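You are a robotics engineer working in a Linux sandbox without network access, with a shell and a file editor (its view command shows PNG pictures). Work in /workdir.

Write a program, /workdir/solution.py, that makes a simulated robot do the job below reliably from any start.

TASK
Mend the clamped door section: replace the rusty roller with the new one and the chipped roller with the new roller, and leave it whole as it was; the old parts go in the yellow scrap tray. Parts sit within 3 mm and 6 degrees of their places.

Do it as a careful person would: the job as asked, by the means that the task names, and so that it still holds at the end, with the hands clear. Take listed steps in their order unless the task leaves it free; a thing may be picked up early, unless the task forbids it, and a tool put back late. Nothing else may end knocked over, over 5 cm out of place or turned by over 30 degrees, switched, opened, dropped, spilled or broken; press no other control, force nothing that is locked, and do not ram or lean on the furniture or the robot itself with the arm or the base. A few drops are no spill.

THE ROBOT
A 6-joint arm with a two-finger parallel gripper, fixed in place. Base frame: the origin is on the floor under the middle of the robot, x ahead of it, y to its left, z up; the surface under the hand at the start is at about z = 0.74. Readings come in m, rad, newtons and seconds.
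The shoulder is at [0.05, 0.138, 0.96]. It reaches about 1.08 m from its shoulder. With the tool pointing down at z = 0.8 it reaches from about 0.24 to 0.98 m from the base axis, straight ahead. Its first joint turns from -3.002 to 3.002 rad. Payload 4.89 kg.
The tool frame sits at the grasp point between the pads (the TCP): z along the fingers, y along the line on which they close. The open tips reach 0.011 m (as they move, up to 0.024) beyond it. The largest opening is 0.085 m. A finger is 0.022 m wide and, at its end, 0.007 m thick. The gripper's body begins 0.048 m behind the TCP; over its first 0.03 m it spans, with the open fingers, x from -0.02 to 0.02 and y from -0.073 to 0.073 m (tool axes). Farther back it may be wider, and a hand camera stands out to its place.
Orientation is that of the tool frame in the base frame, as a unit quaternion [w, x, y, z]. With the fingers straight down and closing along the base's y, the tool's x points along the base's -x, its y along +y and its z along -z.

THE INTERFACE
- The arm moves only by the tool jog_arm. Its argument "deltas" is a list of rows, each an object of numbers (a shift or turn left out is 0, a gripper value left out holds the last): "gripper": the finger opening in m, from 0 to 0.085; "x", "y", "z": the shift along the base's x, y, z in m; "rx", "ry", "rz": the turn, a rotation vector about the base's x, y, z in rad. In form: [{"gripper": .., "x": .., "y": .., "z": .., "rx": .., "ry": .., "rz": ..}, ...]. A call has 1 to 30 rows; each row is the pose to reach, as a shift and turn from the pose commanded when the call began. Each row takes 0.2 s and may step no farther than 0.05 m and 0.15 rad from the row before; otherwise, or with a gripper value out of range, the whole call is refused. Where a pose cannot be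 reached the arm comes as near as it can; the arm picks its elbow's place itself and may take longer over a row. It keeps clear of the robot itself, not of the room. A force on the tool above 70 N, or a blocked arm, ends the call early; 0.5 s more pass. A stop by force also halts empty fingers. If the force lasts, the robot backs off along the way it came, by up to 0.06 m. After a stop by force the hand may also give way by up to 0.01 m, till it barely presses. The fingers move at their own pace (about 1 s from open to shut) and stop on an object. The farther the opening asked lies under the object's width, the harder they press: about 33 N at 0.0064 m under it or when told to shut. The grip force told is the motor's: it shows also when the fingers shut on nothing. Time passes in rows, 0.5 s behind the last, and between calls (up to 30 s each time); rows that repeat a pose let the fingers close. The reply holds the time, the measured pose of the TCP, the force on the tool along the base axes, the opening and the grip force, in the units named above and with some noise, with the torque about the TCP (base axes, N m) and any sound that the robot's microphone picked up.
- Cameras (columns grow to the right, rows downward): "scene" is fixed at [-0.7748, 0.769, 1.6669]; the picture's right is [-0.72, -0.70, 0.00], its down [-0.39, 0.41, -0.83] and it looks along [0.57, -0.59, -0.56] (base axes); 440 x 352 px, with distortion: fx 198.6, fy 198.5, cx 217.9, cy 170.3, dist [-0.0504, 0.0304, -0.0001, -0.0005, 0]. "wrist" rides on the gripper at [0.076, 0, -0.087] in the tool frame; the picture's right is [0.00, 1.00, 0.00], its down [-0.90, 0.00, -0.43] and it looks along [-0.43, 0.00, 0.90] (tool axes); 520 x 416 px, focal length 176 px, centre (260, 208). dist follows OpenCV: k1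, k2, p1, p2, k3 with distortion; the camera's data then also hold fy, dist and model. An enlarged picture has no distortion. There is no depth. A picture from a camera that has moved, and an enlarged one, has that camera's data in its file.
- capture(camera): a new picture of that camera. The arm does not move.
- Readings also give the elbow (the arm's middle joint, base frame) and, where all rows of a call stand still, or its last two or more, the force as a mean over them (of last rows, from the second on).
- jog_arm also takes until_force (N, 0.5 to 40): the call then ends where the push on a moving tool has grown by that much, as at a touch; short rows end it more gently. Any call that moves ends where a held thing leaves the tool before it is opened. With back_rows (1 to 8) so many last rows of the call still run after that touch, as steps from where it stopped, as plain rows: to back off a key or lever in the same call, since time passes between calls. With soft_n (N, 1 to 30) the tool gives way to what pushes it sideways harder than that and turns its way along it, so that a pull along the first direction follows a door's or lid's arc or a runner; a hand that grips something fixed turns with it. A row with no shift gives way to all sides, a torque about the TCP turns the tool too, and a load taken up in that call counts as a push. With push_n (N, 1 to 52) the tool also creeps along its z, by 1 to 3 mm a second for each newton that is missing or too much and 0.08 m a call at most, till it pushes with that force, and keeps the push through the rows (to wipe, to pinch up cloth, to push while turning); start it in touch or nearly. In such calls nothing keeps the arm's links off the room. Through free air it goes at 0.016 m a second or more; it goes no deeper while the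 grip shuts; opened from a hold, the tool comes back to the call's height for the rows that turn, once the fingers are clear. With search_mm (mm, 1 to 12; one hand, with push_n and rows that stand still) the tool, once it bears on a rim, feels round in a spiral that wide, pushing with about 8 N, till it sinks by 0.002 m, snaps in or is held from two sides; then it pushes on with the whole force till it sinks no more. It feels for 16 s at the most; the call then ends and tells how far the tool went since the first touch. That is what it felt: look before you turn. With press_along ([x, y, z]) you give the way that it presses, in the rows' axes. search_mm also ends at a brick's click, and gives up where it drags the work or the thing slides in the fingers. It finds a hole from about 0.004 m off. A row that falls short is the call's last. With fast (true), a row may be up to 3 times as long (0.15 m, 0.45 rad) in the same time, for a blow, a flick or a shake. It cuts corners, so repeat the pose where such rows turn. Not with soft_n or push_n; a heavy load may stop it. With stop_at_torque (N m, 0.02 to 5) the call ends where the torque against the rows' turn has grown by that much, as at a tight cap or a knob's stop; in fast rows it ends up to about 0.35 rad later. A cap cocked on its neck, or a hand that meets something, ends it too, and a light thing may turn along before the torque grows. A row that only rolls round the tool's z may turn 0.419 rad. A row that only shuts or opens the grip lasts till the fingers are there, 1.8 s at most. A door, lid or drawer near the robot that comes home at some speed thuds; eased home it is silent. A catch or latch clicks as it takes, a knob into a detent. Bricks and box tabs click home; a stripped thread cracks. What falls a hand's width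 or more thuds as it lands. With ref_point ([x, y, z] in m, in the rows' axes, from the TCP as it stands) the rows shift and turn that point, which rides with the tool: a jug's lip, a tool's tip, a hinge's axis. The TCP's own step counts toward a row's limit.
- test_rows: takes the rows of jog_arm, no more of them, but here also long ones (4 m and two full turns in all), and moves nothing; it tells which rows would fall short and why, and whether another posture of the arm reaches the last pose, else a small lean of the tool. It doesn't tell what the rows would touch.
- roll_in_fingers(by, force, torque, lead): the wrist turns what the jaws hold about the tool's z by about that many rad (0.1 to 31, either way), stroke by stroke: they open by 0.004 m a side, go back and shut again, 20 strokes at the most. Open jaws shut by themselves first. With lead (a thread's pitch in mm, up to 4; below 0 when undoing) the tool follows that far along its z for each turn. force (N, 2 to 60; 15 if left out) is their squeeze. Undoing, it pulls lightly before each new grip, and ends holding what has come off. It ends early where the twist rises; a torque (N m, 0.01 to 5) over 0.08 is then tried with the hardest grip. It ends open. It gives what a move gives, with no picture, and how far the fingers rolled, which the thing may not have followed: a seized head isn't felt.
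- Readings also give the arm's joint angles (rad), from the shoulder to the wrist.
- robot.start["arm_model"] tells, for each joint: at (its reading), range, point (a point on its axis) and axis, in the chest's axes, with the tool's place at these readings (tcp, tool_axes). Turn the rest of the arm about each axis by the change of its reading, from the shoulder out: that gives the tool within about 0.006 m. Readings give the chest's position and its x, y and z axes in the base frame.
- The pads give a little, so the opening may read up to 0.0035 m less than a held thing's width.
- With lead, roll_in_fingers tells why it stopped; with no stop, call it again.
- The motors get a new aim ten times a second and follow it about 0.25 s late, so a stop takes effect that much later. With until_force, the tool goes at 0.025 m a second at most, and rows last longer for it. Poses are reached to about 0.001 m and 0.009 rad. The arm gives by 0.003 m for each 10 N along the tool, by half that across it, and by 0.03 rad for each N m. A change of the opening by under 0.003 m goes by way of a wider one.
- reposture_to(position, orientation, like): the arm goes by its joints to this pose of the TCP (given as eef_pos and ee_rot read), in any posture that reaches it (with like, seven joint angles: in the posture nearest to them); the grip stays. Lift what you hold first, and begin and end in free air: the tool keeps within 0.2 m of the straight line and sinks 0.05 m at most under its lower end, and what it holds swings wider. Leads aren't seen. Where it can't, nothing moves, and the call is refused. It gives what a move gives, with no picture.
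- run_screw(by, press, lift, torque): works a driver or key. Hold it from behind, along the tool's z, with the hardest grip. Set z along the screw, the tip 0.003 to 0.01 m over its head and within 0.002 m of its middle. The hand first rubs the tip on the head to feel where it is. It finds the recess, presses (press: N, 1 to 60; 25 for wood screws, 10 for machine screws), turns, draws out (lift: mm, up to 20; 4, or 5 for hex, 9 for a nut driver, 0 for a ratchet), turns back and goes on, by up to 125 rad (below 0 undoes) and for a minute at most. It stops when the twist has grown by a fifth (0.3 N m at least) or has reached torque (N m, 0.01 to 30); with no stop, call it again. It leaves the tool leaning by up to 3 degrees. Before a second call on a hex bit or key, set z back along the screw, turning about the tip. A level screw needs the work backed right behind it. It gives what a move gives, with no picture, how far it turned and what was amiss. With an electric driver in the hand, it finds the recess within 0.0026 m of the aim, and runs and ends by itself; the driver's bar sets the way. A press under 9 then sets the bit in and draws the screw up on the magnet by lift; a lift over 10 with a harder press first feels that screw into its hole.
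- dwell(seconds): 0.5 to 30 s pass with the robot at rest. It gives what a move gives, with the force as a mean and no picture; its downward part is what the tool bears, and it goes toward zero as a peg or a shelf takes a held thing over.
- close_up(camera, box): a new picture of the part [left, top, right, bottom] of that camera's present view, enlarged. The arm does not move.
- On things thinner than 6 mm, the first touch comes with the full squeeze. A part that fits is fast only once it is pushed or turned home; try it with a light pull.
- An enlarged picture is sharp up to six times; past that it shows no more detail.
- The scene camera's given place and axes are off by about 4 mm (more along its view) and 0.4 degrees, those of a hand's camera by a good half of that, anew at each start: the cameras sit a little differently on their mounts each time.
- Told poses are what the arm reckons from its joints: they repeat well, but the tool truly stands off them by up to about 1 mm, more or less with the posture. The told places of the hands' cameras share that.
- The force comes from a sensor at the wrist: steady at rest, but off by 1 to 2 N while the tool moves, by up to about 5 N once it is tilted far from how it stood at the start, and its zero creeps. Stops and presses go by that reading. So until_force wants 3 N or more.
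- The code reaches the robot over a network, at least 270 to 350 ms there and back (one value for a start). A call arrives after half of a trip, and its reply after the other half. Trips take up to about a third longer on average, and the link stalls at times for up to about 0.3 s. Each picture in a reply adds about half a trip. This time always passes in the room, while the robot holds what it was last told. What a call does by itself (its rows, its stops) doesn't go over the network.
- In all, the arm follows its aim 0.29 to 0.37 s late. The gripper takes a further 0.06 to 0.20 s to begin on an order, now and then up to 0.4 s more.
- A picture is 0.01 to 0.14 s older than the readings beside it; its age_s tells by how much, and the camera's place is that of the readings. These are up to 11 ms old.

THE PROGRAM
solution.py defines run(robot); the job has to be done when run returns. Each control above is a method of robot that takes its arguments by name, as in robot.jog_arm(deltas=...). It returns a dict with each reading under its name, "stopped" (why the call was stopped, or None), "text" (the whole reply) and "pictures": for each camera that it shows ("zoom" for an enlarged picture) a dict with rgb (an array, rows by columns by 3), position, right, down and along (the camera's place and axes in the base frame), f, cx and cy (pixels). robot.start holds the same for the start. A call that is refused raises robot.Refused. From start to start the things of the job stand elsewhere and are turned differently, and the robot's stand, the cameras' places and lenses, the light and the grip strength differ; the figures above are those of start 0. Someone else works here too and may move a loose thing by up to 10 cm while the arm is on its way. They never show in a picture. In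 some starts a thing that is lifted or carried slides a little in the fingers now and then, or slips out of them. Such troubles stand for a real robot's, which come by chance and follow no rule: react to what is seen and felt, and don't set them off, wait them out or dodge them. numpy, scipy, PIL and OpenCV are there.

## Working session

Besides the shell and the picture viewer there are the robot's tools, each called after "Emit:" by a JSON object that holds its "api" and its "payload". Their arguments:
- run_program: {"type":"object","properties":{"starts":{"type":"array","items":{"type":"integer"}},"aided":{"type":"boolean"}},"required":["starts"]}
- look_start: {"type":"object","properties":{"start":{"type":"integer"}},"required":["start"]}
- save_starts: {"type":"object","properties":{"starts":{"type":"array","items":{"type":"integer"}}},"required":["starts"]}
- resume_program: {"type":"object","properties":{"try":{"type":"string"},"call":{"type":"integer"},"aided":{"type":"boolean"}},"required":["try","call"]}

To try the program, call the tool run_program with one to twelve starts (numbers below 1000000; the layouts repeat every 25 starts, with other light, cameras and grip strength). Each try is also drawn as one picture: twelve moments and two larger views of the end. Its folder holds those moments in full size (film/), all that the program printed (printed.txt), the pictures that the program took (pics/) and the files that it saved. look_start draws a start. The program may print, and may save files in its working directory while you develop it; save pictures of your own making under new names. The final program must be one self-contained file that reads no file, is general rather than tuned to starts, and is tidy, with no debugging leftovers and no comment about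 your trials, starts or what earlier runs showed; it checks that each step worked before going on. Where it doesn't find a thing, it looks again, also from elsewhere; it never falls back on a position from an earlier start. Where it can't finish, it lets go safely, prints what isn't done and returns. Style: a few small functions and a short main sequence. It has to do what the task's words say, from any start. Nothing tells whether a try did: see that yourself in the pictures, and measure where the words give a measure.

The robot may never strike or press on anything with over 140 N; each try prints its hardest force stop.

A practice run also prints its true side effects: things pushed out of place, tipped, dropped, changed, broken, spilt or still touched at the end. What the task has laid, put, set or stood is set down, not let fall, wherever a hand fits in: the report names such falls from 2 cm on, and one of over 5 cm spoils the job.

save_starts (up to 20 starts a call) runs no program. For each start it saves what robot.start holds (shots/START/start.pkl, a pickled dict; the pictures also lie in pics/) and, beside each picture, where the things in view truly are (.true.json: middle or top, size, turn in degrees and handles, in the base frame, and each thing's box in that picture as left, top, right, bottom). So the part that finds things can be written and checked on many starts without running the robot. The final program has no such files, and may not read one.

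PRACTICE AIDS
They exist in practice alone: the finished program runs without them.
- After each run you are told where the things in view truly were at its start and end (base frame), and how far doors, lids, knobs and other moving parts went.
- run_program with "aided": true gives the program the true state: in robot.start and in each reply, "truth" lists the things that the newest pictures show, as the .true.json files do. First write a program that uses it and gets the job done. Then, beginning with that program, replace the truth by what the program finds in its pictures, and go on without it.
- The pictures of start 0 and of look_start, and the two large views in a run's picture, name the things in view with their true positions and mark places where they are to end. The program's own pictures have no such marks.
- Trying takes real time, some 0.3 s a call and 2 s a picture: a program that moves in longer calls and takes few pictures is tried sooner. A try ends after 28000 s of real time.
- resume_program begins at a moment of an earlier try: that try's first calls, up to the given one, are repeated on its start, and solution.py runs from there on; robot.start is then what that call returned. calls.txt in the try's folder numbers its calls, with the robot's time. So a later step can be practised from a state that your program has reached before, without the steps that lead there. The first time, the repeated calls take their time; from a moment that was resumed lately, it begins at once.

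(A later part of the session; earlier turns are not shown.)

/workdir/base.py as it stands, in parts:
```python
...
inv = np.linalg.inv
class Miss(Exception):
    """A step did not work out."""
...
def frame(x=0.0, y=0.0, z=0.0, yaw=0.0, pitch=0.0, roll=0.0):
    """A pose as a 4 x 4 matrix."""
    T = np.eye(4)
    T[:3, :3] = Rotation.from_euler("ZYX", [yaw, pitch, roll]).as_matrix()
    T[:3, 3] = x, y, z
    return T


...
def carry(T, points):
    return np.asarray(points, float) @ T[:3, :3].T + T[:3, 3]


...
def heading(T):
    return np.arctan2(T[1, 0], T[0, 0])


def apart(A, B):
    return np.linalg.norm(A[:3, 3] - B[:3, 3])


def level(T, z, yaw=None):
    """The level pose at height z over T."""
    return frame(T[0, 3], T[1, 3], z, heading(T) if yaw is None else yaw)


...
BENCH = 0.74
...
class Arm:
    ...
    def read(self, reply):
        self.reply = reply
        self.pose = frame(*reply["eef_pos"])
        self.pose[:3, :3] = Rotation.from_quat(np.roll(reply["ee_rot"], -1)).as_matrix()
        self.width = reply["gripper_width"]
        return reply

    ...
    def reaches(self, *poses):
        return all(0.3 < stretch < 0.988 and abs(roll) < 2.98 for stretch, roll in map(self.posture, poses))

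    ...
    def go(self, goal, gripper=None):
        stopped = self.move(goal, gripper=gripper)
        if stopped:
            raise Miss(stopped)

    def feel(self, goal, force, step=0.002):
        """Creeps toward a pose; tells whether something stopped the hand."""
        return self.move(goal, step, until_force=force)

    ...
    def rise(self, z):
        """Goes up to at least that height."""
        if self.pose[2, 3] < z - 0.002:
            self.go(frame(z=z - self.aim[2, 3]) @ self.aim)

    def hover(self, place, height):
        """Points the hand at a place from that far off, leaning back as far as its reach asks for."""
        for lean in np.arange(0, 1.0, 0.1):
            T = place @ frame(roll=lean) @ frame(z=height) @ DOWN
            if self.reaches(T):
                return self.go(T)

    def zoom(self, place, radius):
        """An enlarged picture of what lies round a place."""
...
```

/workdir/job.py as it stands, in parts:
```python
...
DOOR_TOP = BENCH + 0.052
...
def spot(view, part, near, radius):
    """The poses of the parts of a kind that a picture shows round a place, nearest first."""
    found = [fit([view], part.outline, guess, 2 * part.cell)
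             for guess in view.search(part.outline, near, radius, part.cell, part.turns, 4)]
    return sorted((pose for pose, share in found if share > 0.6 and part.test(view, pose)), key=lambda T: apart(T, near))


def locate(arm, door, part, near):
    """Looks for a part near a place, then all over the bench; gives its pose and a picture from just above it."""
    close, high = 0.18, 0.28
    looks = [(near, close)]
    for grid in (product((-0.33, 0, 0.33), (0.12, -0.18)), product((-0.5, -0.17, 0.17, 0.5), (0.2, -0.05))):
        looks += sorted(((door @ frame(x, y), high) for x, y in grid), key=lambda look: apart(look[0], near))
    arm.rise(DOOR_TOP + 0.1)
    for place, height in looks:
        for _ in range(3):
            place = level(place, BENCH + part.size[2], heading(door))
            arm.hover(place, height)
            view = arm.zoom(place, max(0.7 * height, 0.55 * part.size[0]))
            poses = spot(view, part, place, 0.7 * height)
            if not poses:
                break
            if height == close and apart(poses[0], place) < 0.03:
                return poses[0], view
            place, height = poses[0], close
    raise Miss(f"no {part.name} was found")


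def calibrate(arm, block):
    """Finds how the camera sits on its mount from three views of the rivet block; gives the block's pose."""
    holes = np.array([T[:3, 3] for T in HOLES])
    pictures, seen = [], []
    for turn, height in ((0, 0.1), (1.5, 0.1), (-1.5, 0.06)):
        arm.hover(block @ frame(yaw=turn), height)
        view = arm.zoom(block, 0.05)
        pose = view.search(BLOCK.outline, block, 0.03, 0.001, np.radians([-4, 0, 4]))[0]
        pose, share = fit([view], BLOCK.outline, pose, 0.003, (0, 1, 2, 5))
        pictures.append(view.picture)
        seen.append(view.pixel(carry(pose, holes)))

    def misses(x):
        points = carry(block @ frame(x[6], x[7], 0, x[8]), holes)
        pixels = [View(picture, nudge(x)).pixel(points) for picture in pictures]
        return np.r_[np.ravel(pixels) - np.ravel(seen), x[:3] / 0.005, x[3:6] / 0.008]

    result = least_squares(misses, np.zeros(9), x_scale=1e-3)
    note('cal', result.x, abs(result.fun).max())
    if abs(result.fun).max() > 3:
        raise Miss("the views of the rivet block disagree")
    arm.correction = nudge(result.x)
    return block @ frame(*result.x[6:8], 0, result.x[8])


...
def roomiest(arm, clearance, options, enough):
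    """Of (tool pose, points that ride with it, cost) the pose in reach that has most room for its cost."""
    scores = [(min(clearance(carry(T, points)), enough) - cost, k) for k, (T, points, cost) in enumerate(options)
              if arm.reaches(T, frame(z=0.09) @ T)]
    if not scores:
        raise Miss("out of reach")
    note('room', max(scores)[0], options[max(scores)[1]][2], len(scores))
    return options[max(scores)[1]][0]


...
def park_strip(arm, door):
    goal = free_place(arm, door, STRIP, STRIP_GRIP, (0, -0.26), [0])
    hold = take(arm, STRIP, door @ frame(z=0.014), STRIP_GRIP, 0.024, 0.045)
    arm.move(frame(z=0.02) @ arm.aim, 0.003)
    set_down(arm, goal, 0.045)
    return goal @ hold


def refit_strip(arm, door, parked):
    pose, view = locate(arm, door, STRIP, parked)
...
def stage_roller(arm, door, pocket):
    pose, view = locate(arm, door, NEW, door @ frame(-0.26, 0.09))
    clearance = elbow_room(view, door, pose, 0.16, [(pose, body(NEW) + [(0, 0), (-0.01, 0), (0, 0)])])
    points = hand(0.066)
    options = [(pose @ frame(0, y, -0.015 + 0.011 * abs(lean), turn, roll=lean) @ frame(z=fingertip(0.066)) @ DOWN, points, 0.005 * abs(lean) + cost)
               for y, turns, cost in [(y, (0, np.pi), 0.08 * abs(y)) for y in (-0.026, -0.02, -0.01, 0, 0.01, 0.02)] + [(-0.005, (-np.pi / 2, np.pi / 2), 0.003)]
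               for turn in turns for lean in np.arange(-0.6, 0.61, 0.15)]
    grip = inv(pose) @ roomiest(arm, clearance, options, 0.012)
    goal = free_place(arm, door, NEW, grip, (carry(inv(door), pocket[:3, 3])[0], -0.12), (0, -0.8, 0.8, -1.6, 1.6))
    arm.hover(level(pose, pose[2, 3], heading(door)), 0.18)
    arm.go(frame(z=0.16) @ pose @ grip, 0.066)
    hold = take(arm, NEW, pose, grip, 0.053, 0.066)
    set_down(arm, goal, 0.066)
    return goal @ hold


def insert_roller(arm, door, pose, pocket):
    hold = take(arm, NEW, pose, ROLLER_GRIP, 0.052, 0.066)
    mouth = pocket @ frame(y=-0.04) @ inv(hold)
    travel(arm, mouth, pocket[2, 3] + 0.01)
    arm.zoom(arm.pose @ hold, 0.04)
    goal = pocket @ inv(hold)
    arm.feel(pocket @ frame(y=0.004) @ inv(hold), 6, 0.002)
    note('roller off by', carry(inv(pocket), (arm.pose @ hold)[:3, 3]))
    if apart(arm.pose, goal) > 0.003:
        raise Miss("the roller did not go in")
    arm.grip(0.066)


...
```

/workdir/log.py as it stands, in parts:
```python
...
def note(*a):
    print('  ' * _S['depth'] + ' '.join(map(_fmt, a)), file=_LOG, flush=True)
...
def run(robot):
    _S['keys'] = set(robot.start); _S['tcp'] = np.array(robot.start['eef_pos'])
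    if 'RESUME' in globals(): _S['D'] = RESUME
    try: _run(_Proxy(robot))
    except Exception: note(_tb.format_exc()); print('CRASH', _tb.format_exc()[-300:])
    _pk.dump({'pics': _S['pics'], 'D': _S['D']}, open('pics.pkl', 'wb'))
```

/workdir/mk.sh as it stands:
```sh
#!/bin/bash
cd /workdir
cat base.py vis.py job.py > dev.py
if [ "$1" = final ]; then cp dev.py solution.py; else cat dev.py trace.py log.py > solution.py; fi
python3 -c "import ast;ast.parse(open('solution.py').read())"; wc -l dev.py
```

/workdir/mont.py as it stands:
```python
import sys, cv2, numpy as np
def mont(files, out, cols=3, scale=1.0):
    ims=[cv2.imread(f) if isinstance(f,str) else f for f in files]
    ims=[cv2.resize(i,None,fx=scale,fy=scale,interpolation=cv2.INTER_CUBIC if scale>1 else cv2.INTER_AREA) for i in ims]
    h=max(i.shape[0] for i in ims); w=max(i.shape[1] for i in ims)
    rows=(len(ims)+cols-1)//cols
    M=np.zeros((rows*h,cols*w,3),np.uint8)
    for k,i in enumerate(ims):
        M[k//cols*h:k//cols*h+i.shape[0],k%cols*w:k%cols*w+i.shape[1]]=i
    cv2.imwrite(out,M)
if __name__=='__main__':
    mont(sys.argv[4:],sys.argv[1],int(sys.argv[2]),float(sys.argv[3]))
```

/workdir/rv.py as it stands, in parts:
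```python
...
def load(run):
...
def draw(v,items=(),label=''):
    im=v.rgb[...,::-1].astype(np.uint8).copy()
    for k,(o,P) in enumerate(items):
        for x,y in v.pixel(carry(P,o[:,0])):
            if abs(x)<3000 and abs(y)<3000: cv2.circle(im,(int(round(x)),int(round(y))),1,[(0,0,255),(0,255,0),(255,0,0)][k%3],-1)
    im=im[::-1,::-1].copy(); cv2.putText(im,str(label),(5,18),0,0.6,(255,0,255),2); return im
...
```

```bash
cd /workdir; cut -c1-170 runs/015_start113/log.txt | grep -v '^  File\|^    [~a-z_^]' | sed -n '/> stage_roller/,$p' | grep -v '< fit.* 0.[1-5][0-9]*\]' | head -120
```

```text
> stage_roller (0.0000 0.0000 0.7920 y0.0) (-0.1648 -0.0101 0.7870 y0.0)
  > locate (0.0000 0.0000 0.7920 y0.0) new roller (-0.2600 0.0900 0.7920 y0.0)
    #67 t137 jog 2 (0.3245 0.0822 0.8922 y2.4) lean0 F(0.2 -1.2 -0.4) w0.0644  
    #68 t141 jog 16 (-0.2603 0.0903 0.9391 y0.2) lean0 F(0.6 -0.7 0.3) w0.0644  
    #69 pic19
    < fit [(-0.3703 0.1347 0.7590 y-30.2) 0.9818]
    #70 t144 jog 4 (-0.3704 0.1347 0.9387 y-0.3) lean0 F(0.9 -0.9 -0.5) w0.0644  
    #71 pic20
    < fit [(-0.3701 0.1345 0.7590 y-30.0) 0.9942]
    < fit [(-0.4646 0.0196 0.7590 y21.6) 0.8025]
  < locate [(-0.3701 0.1345 0.7590 y-30.0) .]
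  room -0.0016 0.0021 78
  > free_place (0.0000 0.0000 0.7920 y0.0) new roller rel[ 0.     -0.026   0.0033] [-0.1648 -0.1200] [0 -0.8000 0.8000 -1.6000 1.6000]
    #72 t148 jog 12 (-0.0818 -0.1801 1.0389 y-0.4) lean0 F(0.1 -1.0 -0.2) w0.0644  
    #73 pic21
  < free_place (-0.0300 -0.1360 0.7623 y90.0)
  #74 t153 jog 12 (-0.3706 0.1345 0.9388 y0.1) lean0 F(0.6 -1.0 -0.6) w0.0644  
  #75 t159 jog 22 (-0.3829 0.1121 0.9230 y150.2) lean0 F(0.8 -0.6 -0.2) w0.0664  
  > take new roller (-0.3701 0.1345 0.7590 y-30.0) rel[ 0.     -0.026   0.0033] 0.0530 0.0660
    #76 t160 jog 3 (-0.3829 0.1125 0.8521 y150.1) lean0 F(0.0 -1.4 0.1) w0.0664  
    #77 t162 jog 3 (-0.3826 0.1121 0.7970 y150.1) lean0 F(0.6 -0.8 0.0) w0.0664  
    #78 pic22 new rol(-0.3706 0.1343 0.7490 y-29.9)t0 new rol(-0.3770 0.1223 0.7490 y45.1)tNone grease (-0.4104 0.2347 0.7750 y12.1)t0
    < fit [(-0.3694 0.1345 0.7590 y-29.9) 0.9708]
    #79 t164 jog 2 (-0.3826 0.1119 0.7924 y150.1) lean0 F(0.6 -0.9 -0.4) w0.0664  
    #80 t167 jog 12 until_force=6 (-0.3826 0.1121 0.7626 y150.1) lean0 F(0.4 -1.3 -0.8) w0.0664  
    #81 t169 jog 3 (-0.3825 0.1121 0.7627 y150.1) lean0 F(0.1 -1.3 -0.2) w0.0520  
    #82 pic23 new rol(-0.3706 0.1343 0.7500 y-29.9)t0 new rol(-0.3770 0.1223 0.7500 y45.1)tNone end blo(-0.4660 0.0203 0.7520 y3.1)t0 grease (-0.4104 0.2347 0.7750 y12.1)
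  < take rel[0.026  0.0002 0.0037]
  > set_down (-0.0300 -0.1360 0.7623 y90.0) 0.0660
    #83 t172 jog 4 (-0.3826 0.1123 0.8471 y150.1) lean0 F(0.2 -1.3 -1.6) w0.0520  
    #84 t177 jog 22 (-0.2095 -0.0097 0.8465 y-11.3) lean0 F(0.4 -1.1 -1.7) w0.0520  
    #85 t183 jog 22 (-0.0380 -0.1313 0.8470 y-172.6) lean0 F(0.4 -0.8 -1.4) w0.0520  
    #86 t184 jog 2 (-0.0299 -0.1359 0.8468 y180.0) lean0 F(0.3 -1.1 -1.6) w0.0520  
    #87 t186 jog 3 (-0.0300 -0.1367 0.7721 y180.0) lean0 F(-0.3 -0.8 -0.6) w0.0520  
    #88 pic24 new rol(-0.0302 -0.1106 0.7590 y0.1)t0 cover s(0.0004 -0.2301 0.7470 y0.1)t0 new rol(-0.0309 -0.1241 0.7590 y45.1)tNone
    #89 t190 jog 19 until_force=3 (-0.0297 -0.1362 0.7626 y180.0) lean0 F(0.6 -0.8 0.6) w0.0520 stopped in row 13: the force on the tool changed by as much  
    #90 t192 jog 3 (-0.0297 -0.1362 0.7626 y180.0) lean0 F(0.5 -1.1 0.4) w0.0664  
    #91 t194 jog 4 (-0.0295 -0.1363 0.8517 y180.0) lean0 F(0.2 -1.2 -0.3) w0.0664  
< stage_roller (-0.0298 -0.1100 0.7585 y-0.0)
> insert_roller (0.0000 0.0000 0.7920 y0.0) (-0.0298 -0.1100 0.7585 y-0.0) (-0.1648 -0.0101 0.7870 y0.0)
  > take new roller (-0.0298 -0.1100 0.7585 y-0.0) rel[ 0.     -0.0235  0.0045] 0.0520 0.0660
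    #92 t199 jog 22 (-0.0295 -0.1335 0.8518 y-21.6) lean0 F(0.1 -1.1 -0.5) w0.0664  
    #93 t201 jog 4 (-0.0298 -0.1335 0.8518 y-0.2) lean0 F(0.6 -0.6 -0.4) w0.0664  
    #94 t202 jog 3 (-0.0298 -0.1335 0.7984 y-0.3) lean0 F(0.4 -1.8 0.3) w0.0664  
    #95 pic25 new rol(-0.0302 -0.1106 0.7490 y0.1)t0 cover s(0.0004 -0.2301 0.7470 y0.1)t0 new rol(-0.0302 -0.1233 0.7490 y45.1)tNone
    < fit [(-0.0301 -0.1096 0.7585 y-0.7) 0.8341]
    #96 t204 jog 2 (-0.0308 -0.1335 0.7936 y-0.8) lean0 F(0.8 -1.2 0.0) w0.0664  
    #97 t208 jog 12 until_force=6 (-0.0308 -0.1330 0.7631 y-0.8) lean0 F(0.2 -0.5 0.1) w0.0664  
    #98 t210 jog 3 (-0.0306 -0.1330 0.7634 y-0.8) lean0 F(0.4 -0.7 0.5) w0.0520  
    #99 pic26 new rol(-0.0309 -0.1099 0.7500 y-0.9)t0 cover s(0.0004 -0.2301 0.7470 y0.1)t0 new rol(-0.0316 -0.1234 0.7500 y45.1)tNone
  < take rel[-0.0233 -0.0002  0.0048]
  #100 t212 jog 2 (-0.0303 -0.1332 0.7974 y-0.8) lean0 F(0.9 -1.4 -1.6) w0.0520  
  #101 t214 jog 5 (-0.1651 -0.0730 0.7966 y-0.2) lean0 F(0.6 -1.5 -1.5) w0.0520  
  #102 t215 jog 2 (-0.1649 -0.0735 0.7919 y-0.2) lean0 F(1.3 -1.0 -1.2) w0.0520  
  #103 pic27 new rol(-0.1653 -0.0507 0.7780 y0.1)t0 new rol(-0.1815 -0.1377 0.7490 y13.1)t0 new rol(-0.1653 -0.0634 0.7780 y45.1)tNone new rol(-0.1786 -0.1504 0.7490 y45.
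  #104 t221 jog 22 until_force=6 (-0.1644 -0.0332 0.7915 y-0.2) lean0 F(0.9 -2.7 -1.2) w0.0520 stopped in row 22: the force on the tool changed by as much  
  roller off by [ 0.0005  0.0002 -0.0003]
  #105 t223 jog 3 (-0.1644 -0.0332 0.7915 y-0.2) lean0 F(0.9 -1.7 -0.2) w0.0664  
> move_rivet (-0.3031 -0.0600 0.7810 y0.1) (-0.1648 0.0004 0.8030 y0.0) 20
  > take rivet (-0.3031 -0.0600 0.7810 y0.1) rel[0.     0.     0.0155] 0.0140 0.0350
    #106 t225 jog 3 (-0.1646 -0.0332 0.8523 y-0.2) lean0 F(0.4 -1.1 0.0) w0.0664  
    #107 t227 jog 5 (-0.3035 -0.0598 0.8520 y0.1) lean0 F(1.3 -0.8 -0.8) w0.0352  
    #108 t228 jog 2 (-0.3036 -0.0597 0.8316 y0.1) lean0 F(1.1 -1.2 -0.7) w0.0352  
    #109 pic28 push ri(-0.3032 -0.0615 0.7630 y0.1)t0
    < fit [(-0.3032 -0.0606 0.7810 y0.1) 0.9587]
    #110 t230 jog 2 (-0.3032 -0.0603 0.8265 y0.1) lean0 F(0.8 -1.3 0.0) w0.0352  
    #111 t234 jog 12 until_force=6 (-0.3035 -0.0610 0.7965 y0.1) lean0 F(1.6 -1.1 0.3) w0.0352  
    #112 t236 jog 3 (-0.3034 -0.0611 0.7967 y0.1) lean0 F(1.3 -1.0 0.7) w0.0140  
    #113 pic29 push ri(-0.3039 -0.0608 0.7630 y0.1)t0
  < take rel[-0.0005 -0.0002  0.0157]
  #114 t239 jog 9 (-0.3032 -0.0608 0.8265 y0.1) lean0 F(0.8 -1.5 -0.9) w0.0140  
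  #115 t241 jog 3 (-0.3033 -0.0607 0.8672 y0.1) lean0 F(0.8 -1.3 -1.0) w0.0140  
  #116 t243 jog 5 (-0.1647 -0.0003 0.8673 y0.1) lean0 F(0.6 -1.7 -0.8) w0.0140  
  #117 t244 jog 2 (-0.1649 -0.0007 0.8485 y0.1) lean0 F(0.9 -1.6 0.1) w0.0140  
  #118 pic30 new rol(-0.1647 -0.0104 0.7770 y0.1)t0 push ri(-0.1654 0.0002 0.8150 y0.1)t0
  #119 t250 jog 20 until_force=20 (-0.1643 -0.0007 0.8186 y0.1) lean0 F(1.2 -0.5 0.0) w0.0140 stopped in row 20: the force on the tool changed by as much  heard: snap 
  rivet off by [ 0.     -0.0008 -0.0001]
  #120 t252 jog 3 (-0.1644 -0.0006 0.8186 y0.1) lean0 F(0.8 -0.7 -0.1) w0.0352  
< move_rivet (-0.3032 -0.0606 0.7810 y0.1)
> move_rivet (0.1650 0.0000 0.8030 y0.0) (-0.3031 -0.0600 0.7810 y0.1) 5
  > take rivet (0.1650 0.0000 0.8030 y0.0) rel[0.     0.     0.0155] 0.0140 0.0350
    #121 t253 jog 2 (-0.1645 -0.0006 0.8512 y0.1) lean0 F(0.8 -0.7 -0.3) w0.0352  
    #122 t256 jog 10 (0.1654 0.0008 0.8536 y0.1) lean0 F(-0.1 -1.8 -0.1) w0.0352  
    #123 t258 jog 2 (0.1650 0.0009 0.8537 y0.1) lean0 F(0.1 -1.8 -0.4) w0.0352  
    #124 pic31 push ri(0.1648 -0.0001 0.7840 y0.1)t0 chipped(0.1648 -0.0100 0.7770 y0.1)t0 chipped(0.1648 -0.0241 0.7770 y45.1)tNone
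    < fit [(0.1652 0.0003 0.8030 y0.0) 0.7324]
    #125 t260 jog 2 (0.1649 -0.0001 0.8485 y0.1) lean0 F(0.9 -0.8 -0.3) w0.0352  
    #126 t263 jog 12 until_force=6 (0.1649 0.0002 0.8181 y0.1) lean0 F(1.1 -0.9 0.4) w0.0352  
    #127 t265 jog 3 (0.1651 0.0001 0.8182 y0.1) lean0 F(1.6 -1.2 0.7) w0.0140  heard: pop 
    #128 pic32 push ri(0.1641 0.0006 0.7840 y0.1)t0 chipped(0.1648 -0.0100 0.7770 y0.1)t0 chipped(0.1648 -0.0241 0.7770 y45.1)tNone
  < take rel[-0.0002 -0.0001  0.0152]
  #129 t268 jog 9 (0.1654 0.0005 0.8482 y0.1) lean0 F(0.8 -0.9 -1.3) w0.0140  
  #130 t270 jog 2 (0.1651 0.0002 0.8665 y0.1) lean0 F(0.6 -0.6 -0.6) w0.0140  
  #131 t273 jog 13 (-0.3038 -0.0603 0.8667 y0.1) lean0 F(1.2 -1.6 -0.3) w0.0140  
  #132 t275 jog 3 (-0.3036 -0.0598 0.8267 y0.1) lean0 F(0.8 -1.2 0.0) w0.0140  
  #133 pic33 push ri(-0.3039 -0.0608 0.7930 y0.1)t0
  #134 t280 jog 21 until_force=5 (-0.3033 -0.0600 0.7962 y0.1) lean0 F(0.6 -1.1 -0.4) w0.0140 stopped in row 19: the force on the tool changed by as much  
  rivet off by [0.0001 0.0002 0.    ]
  #135 t282 jog 3 (-0.3033 -0.0600 0.7962 y0.1) lean0 F(0.4 -0.9 -0.3) w0.0352  
< move_rivet (0.1652 0.0003 0.8030 y-0.0)
> scrap_roller (0.0000 0.0000 0.7920 y0.0) (0.1652 -0.0102 0.7870 y-0.0)
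  > locate (0.0000 0.0000 0.7920 y0.0) scrap tray (0.3300 0.0000 0.7920 y0.0)
    #136 t284 jog 4 (-0.3033 -0.0603 0.8919 y0.1) lean0 F(0.6 -0.6 -0.9) w0.0352  
    #137 t288 jog 17 (0.3305 -0.0006 0.9499 y0.1) lean0 F(0.1 -0.8 -0.3) w0.0352  
    #138 pic34
    < fit [(0.3256 0.0617 0.7700 y1.8) 0.8006]
    #139 t291 jog 3 (0.3258 0.0622 0.9497 y0.1) lean0 F(0.9 -1.7 -0.3) w0.0352  
    #140 pic35
    < fit [(0.3257 0.0595 0.7700 y1.9) 0.7401]
    < fit [(0.1979 0.0644 0.7700 y2.2) 0.8155]
  < locate [(0.3257 0.0595 0.7700 y1.9) .]
  room -0.0433 0.0011 28
  #141 t294 jog 7 (0.1649 -0.0337 0.8523 y0.1) lean0 F(0.5 -1.3 -0.2) w0.0704  
  #142 t295 jog 2 (0.1650 -0.0337 0.8264 y0.1) lean0 F(0.8 -1.1 0.2) w0.0704  
  #143 pic36 chipped(0.1648 -0.0100 0.7770 y0.1)t0 chipped(0.1648 -0.0241 0.7770 y45.1)tNone
  #144 t299 jog 13 until_force=6 (0.1654 -0.0334 0.7915 y0.1) lean0 F(0.5 -1.1 0.1) w0.0704  
  #145 t302 jog 3 (0.1654 -0.0334 0.7917 y-0.2) lean0 F(0.8 -0.5 0.3) w0.0520  
  #146 t306 jog 16 until_force=15 (0.1660 -0.0788 0.7914 y-0.2) lean0 F(0.5 -1.1 -0.2) w0.0520  
  #147 pic37 chipped(0.1649 -0.0552 0.7770 y0.1)t0 chipped(0.1649 -0.0694 0.7770 y45.1)tNone
  > set_down (0.3275 0.0051 0.7675 y-88.1) 0.0640
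```

```bash
cd /workdir; cut -c1-170 runs/015_start113/log.txt | grep -v '^  File\|^    [~a-z_^]' | tail -22; python3 - <<'EOF'
from rv import *
d=load('015_start113'); V=d['views']; n=len(V)
mont([draw(V[k],label=k) for k in (22,23,26,27,28,30,n-3,n-2,n-1)]+[cv2.resize(cv2.imread(f),None,fx=520/cv2.imread(f).shape[1],fy=520/cv2.imread(f).shape[1]) for f in sorted(glob.glob('runs/015_start113/room*'))[:6]],'v/m.png',3)
im=cv2.imread('v/m.png'); cv2.imwrite('v/m.png',np.vstack([im[:1248+260],im[1664:1664+260]]))
EOF
```

```text
    #185 t389 jog 22 (0.1798 -0.1339 0.8520 y-22.0) lean0 F(0.6 -0.6 -1.2) w0.0664  
    #186 t390 jog 4 (0.1798 -0.1338 0.8519 y-0.4) lean0 F(0.9 -1.6 -0.3) w0.0664  
    #187 t392 jog 3 (0.1800 -0.1333 0.7988 y-0.4) lean0 F(0.5 -1.2 0.0) w0.0664  
    #188 pic48 new rol(0.1798 -0.1096 0.7490 y0.1)t0 new rol(0.1791 -0.1231 0.7490 y45.1)tNone
    < fit [(0.1795 -0.1096 0.7591 y-0.3) 0.9056]
    #189 t394 jog 2 (0.1799 -0.1336 0.7940 y-0.4) lean0 F(0.4 -1.3 -0.6) w0.0664  
    #190 t397 jog 12 until_force=6 (0.1793 -0.1332 0.7640 y-0.4) lean0 F(0.1 -1.6 -0.7) w0.0664  
    #191 t400 jog 3 (0.1793 -0.1332 0.7635 y-0.4) lean0 F(0.6 -1.1 -0.5) w0.0520  
    #192 pic49 new rol(0.1784 -0.1096 0.7500 y-0.9)t0 new rol(0.1791 -0.1231 0.7500 y45.1)tNone
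  < take rel[-0.0236  0.      0.0044]
  #193 t401 jog 2 (0.1795 -0.1333 0.7971 y-0.4) lean0 F(0.3 -1.1 -1.9) w0.0520  
  #194 t403 jog 3 (0.1650 -0.0738 0.7968 y0.1) lean0 F(0.3 -1.7 -1.8) w0.0520  
  #195 t404 jog 2 (0.1648 -0.0738 0.7912 y0.1) lean0 F(0.7 -1.7 -1.5) w0.0520  
  #196 pic50 new rol(0.1642 -0.0503 0.7770 y0.1)t0 new rol(0.1642 -0.0630 0.7770 y45.1)tNone
  #197 t407 jog 22 until_force=6 (0.1649 -0.0660 0.7907 y0.2) lean0 F(0.3 -2.8 -1.5) w0.0520 stopped in row 7: the force on the tool changed by as much a 
  roller off by [-0.0004 -0.0322 -0.0006]
! insert_roller Miss('the roller did not go in')
Traceback (most recent call last):
<run_path>.Miss: the roller did not go in
```

View /workdir/v/m.png

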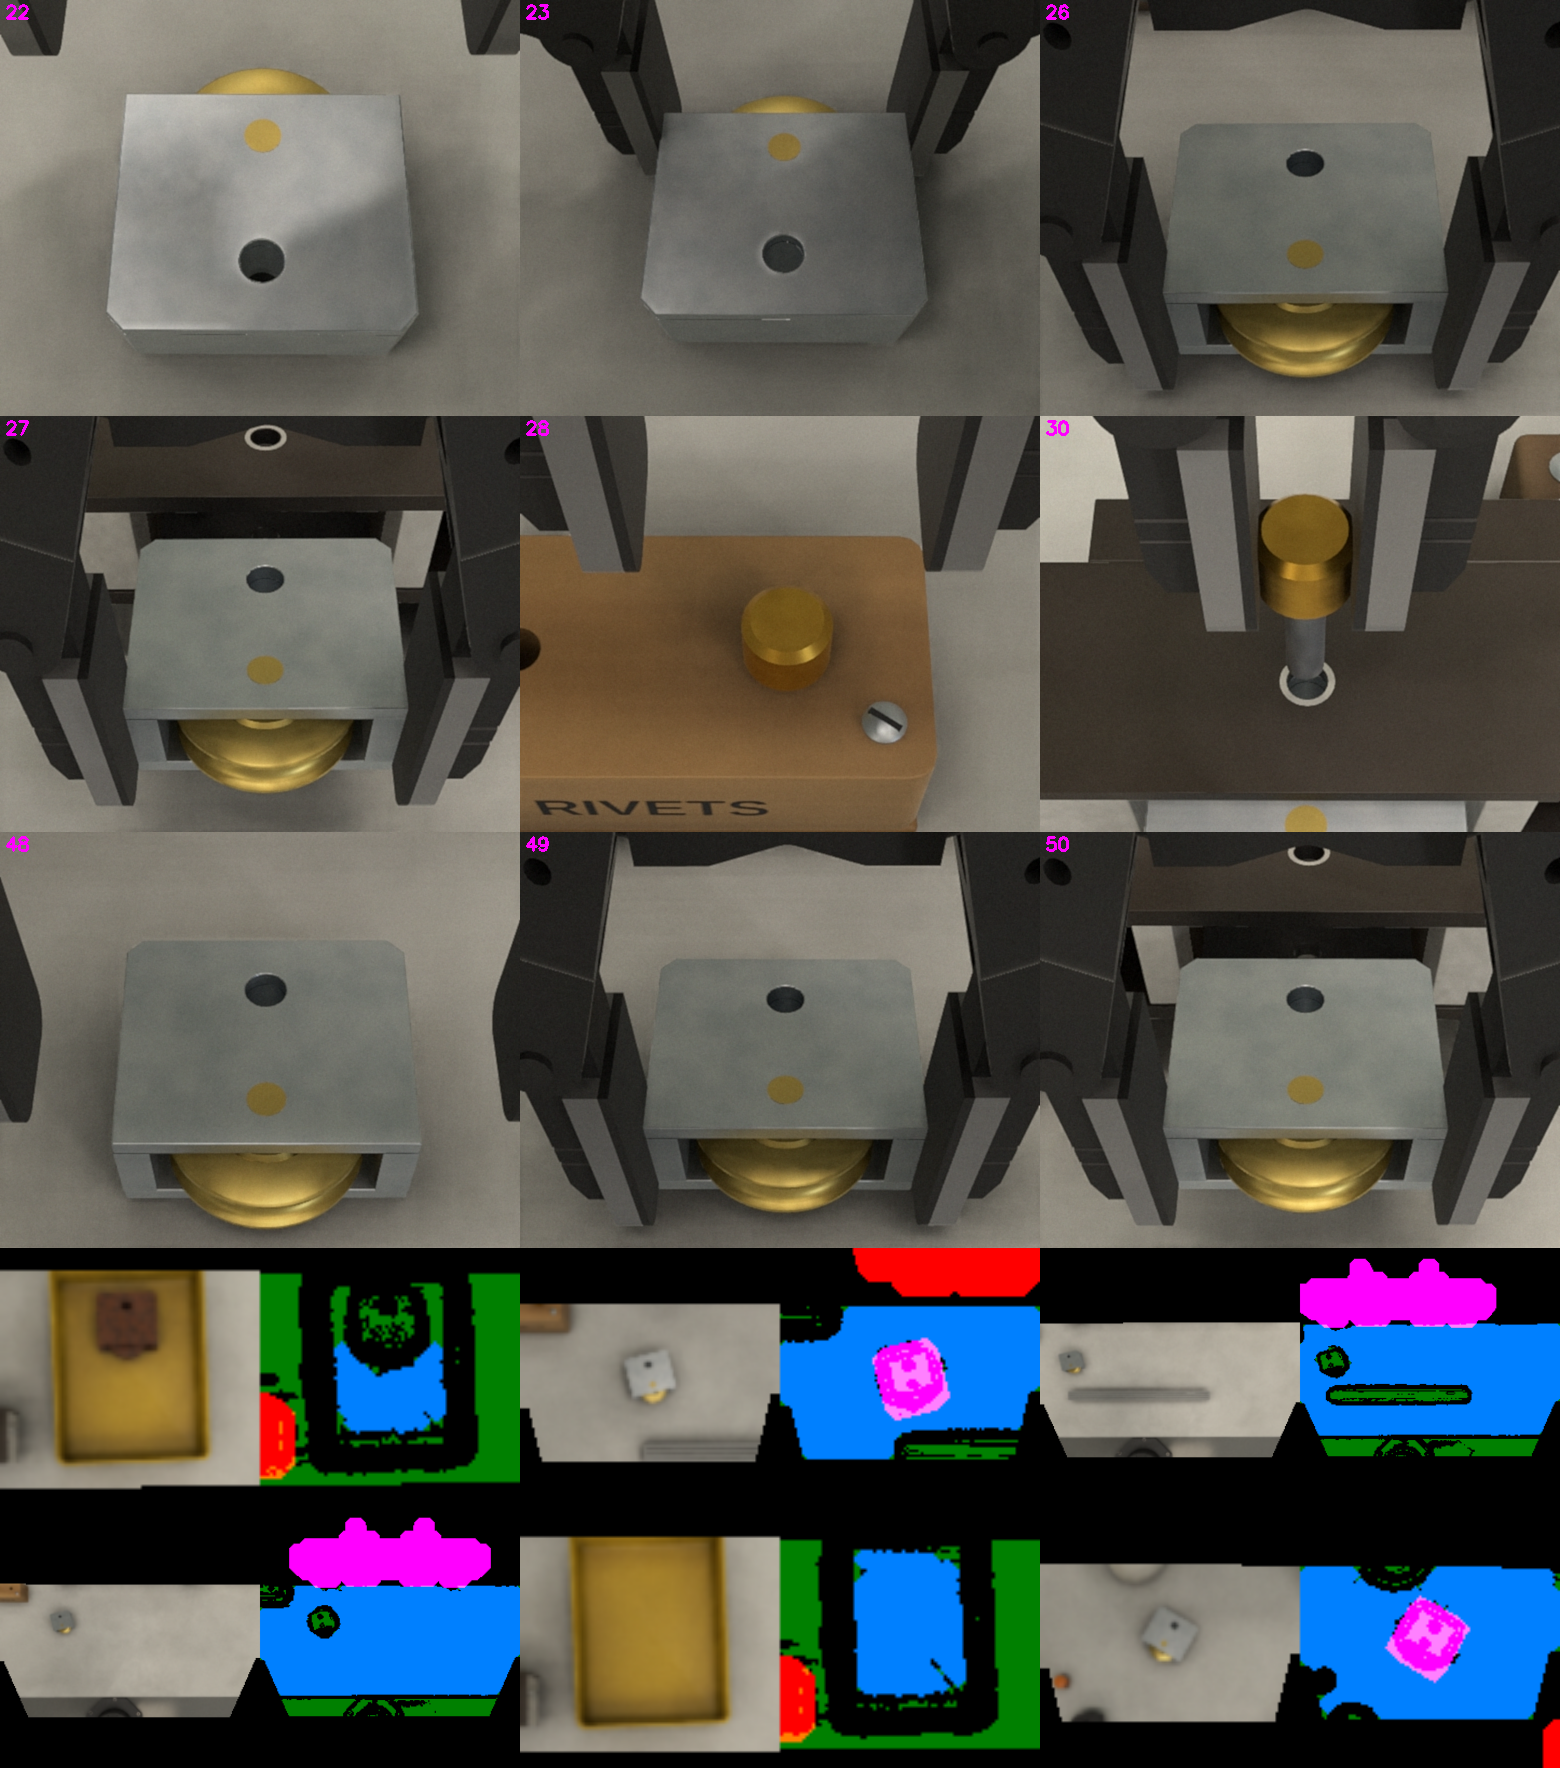

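```bash
cd /workdir; python3 - <<'EOF'
s=open('job.py').read()
a=s.index("def locate("); b=s.index("def calibrate(")
s=s[:a]+'''def locate(arm, door, part, near):
    """Looks for a part near a place, then all over the bench; gives its pose and a picture from above it."""
    places = [near]
    for grid in (product((-0.33, 0, 0.33), (0.12, -0.18)), product((-0.5, -0.17, 0.17, 0.5), (0.2, -0.05))):
        places += sorted((door @ frame(x, y) for x, y in grid), key=lambda T: apart(T, near))
    arm.rise(DOOR_TOP + 0.1)
    for place in places:
        for _ in range(3):
            place = level(place, BENCH + part.size[2], heading(door))
            arm.hover(place, 0.28)
            view = arm.zoom(place, max(0.18, 0.55 * part.size[0]))
            poses = spot(view, part, place, 0.22)
            if not poses:
                break
            if apart(poses[0], place) < 0.03:
                return poses[0], view
            place = poses[0]
    raise Miss(f"no {part.name} was found")


'''+s[b:]
s=s.replace("""    arm.feel(pocket @ frame(y=0.004) @ inv(hold), 6, 0.002)
    note('roller off by', carry(inv(pocket), (arm.pose @ hold)[:3, 3]))
    if apart(arm.pose, goal) > 0.003:
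        raise Miss("the roller did not go in")
""","""    for lift in (0.0004, 0.0011, -0.0003, 0.0018, -0.001):
        arm.go(frame(z=lift) @ mouth)
        arm.feel(pocket @ frame(0, 0.004, lift) @ inv(hold), 6, 0.0025)
        note('roller off by', carry(inv(pocket), (arm.pose @ hold)[:3, 3]))
        if apart(arm.pose, goal) < 0.003:
            break
    else:
        raise Miss("the roller did not go in")
""")
s=s.replace("    return goal @ hold\n\n\ndef insert","    return level(goal @ hold, BENCH + 0.019)\n\n\ndef insert")
s=s.replace("    arm.hover(level(pose, pose[2, 3], heading(door)), 0.18)\n    arm.go(frame(z=0.16) @ pose @ grip, 0.066)\n","    arm.go(frame(z=0.16) @ pose @ grip, 0.066)\n")
s=s.replace("arm.reaches(T, frame(z=0.09) @ T)","arm.reaches(T, frame(z=0.09) @ T, frame(z=0.16) @ T)")
open('job.py','w').write(s)
s=open('log.py').read()
s=s.replace("print('CRASH', _tb.format_exc()[-300:])","print('CRASH', _tb.format_exc()[-70:].splitlines()[-1])")
open('log.py','w').write(s)
EOF
./mk.sh
```

```text
644 dev.py
```

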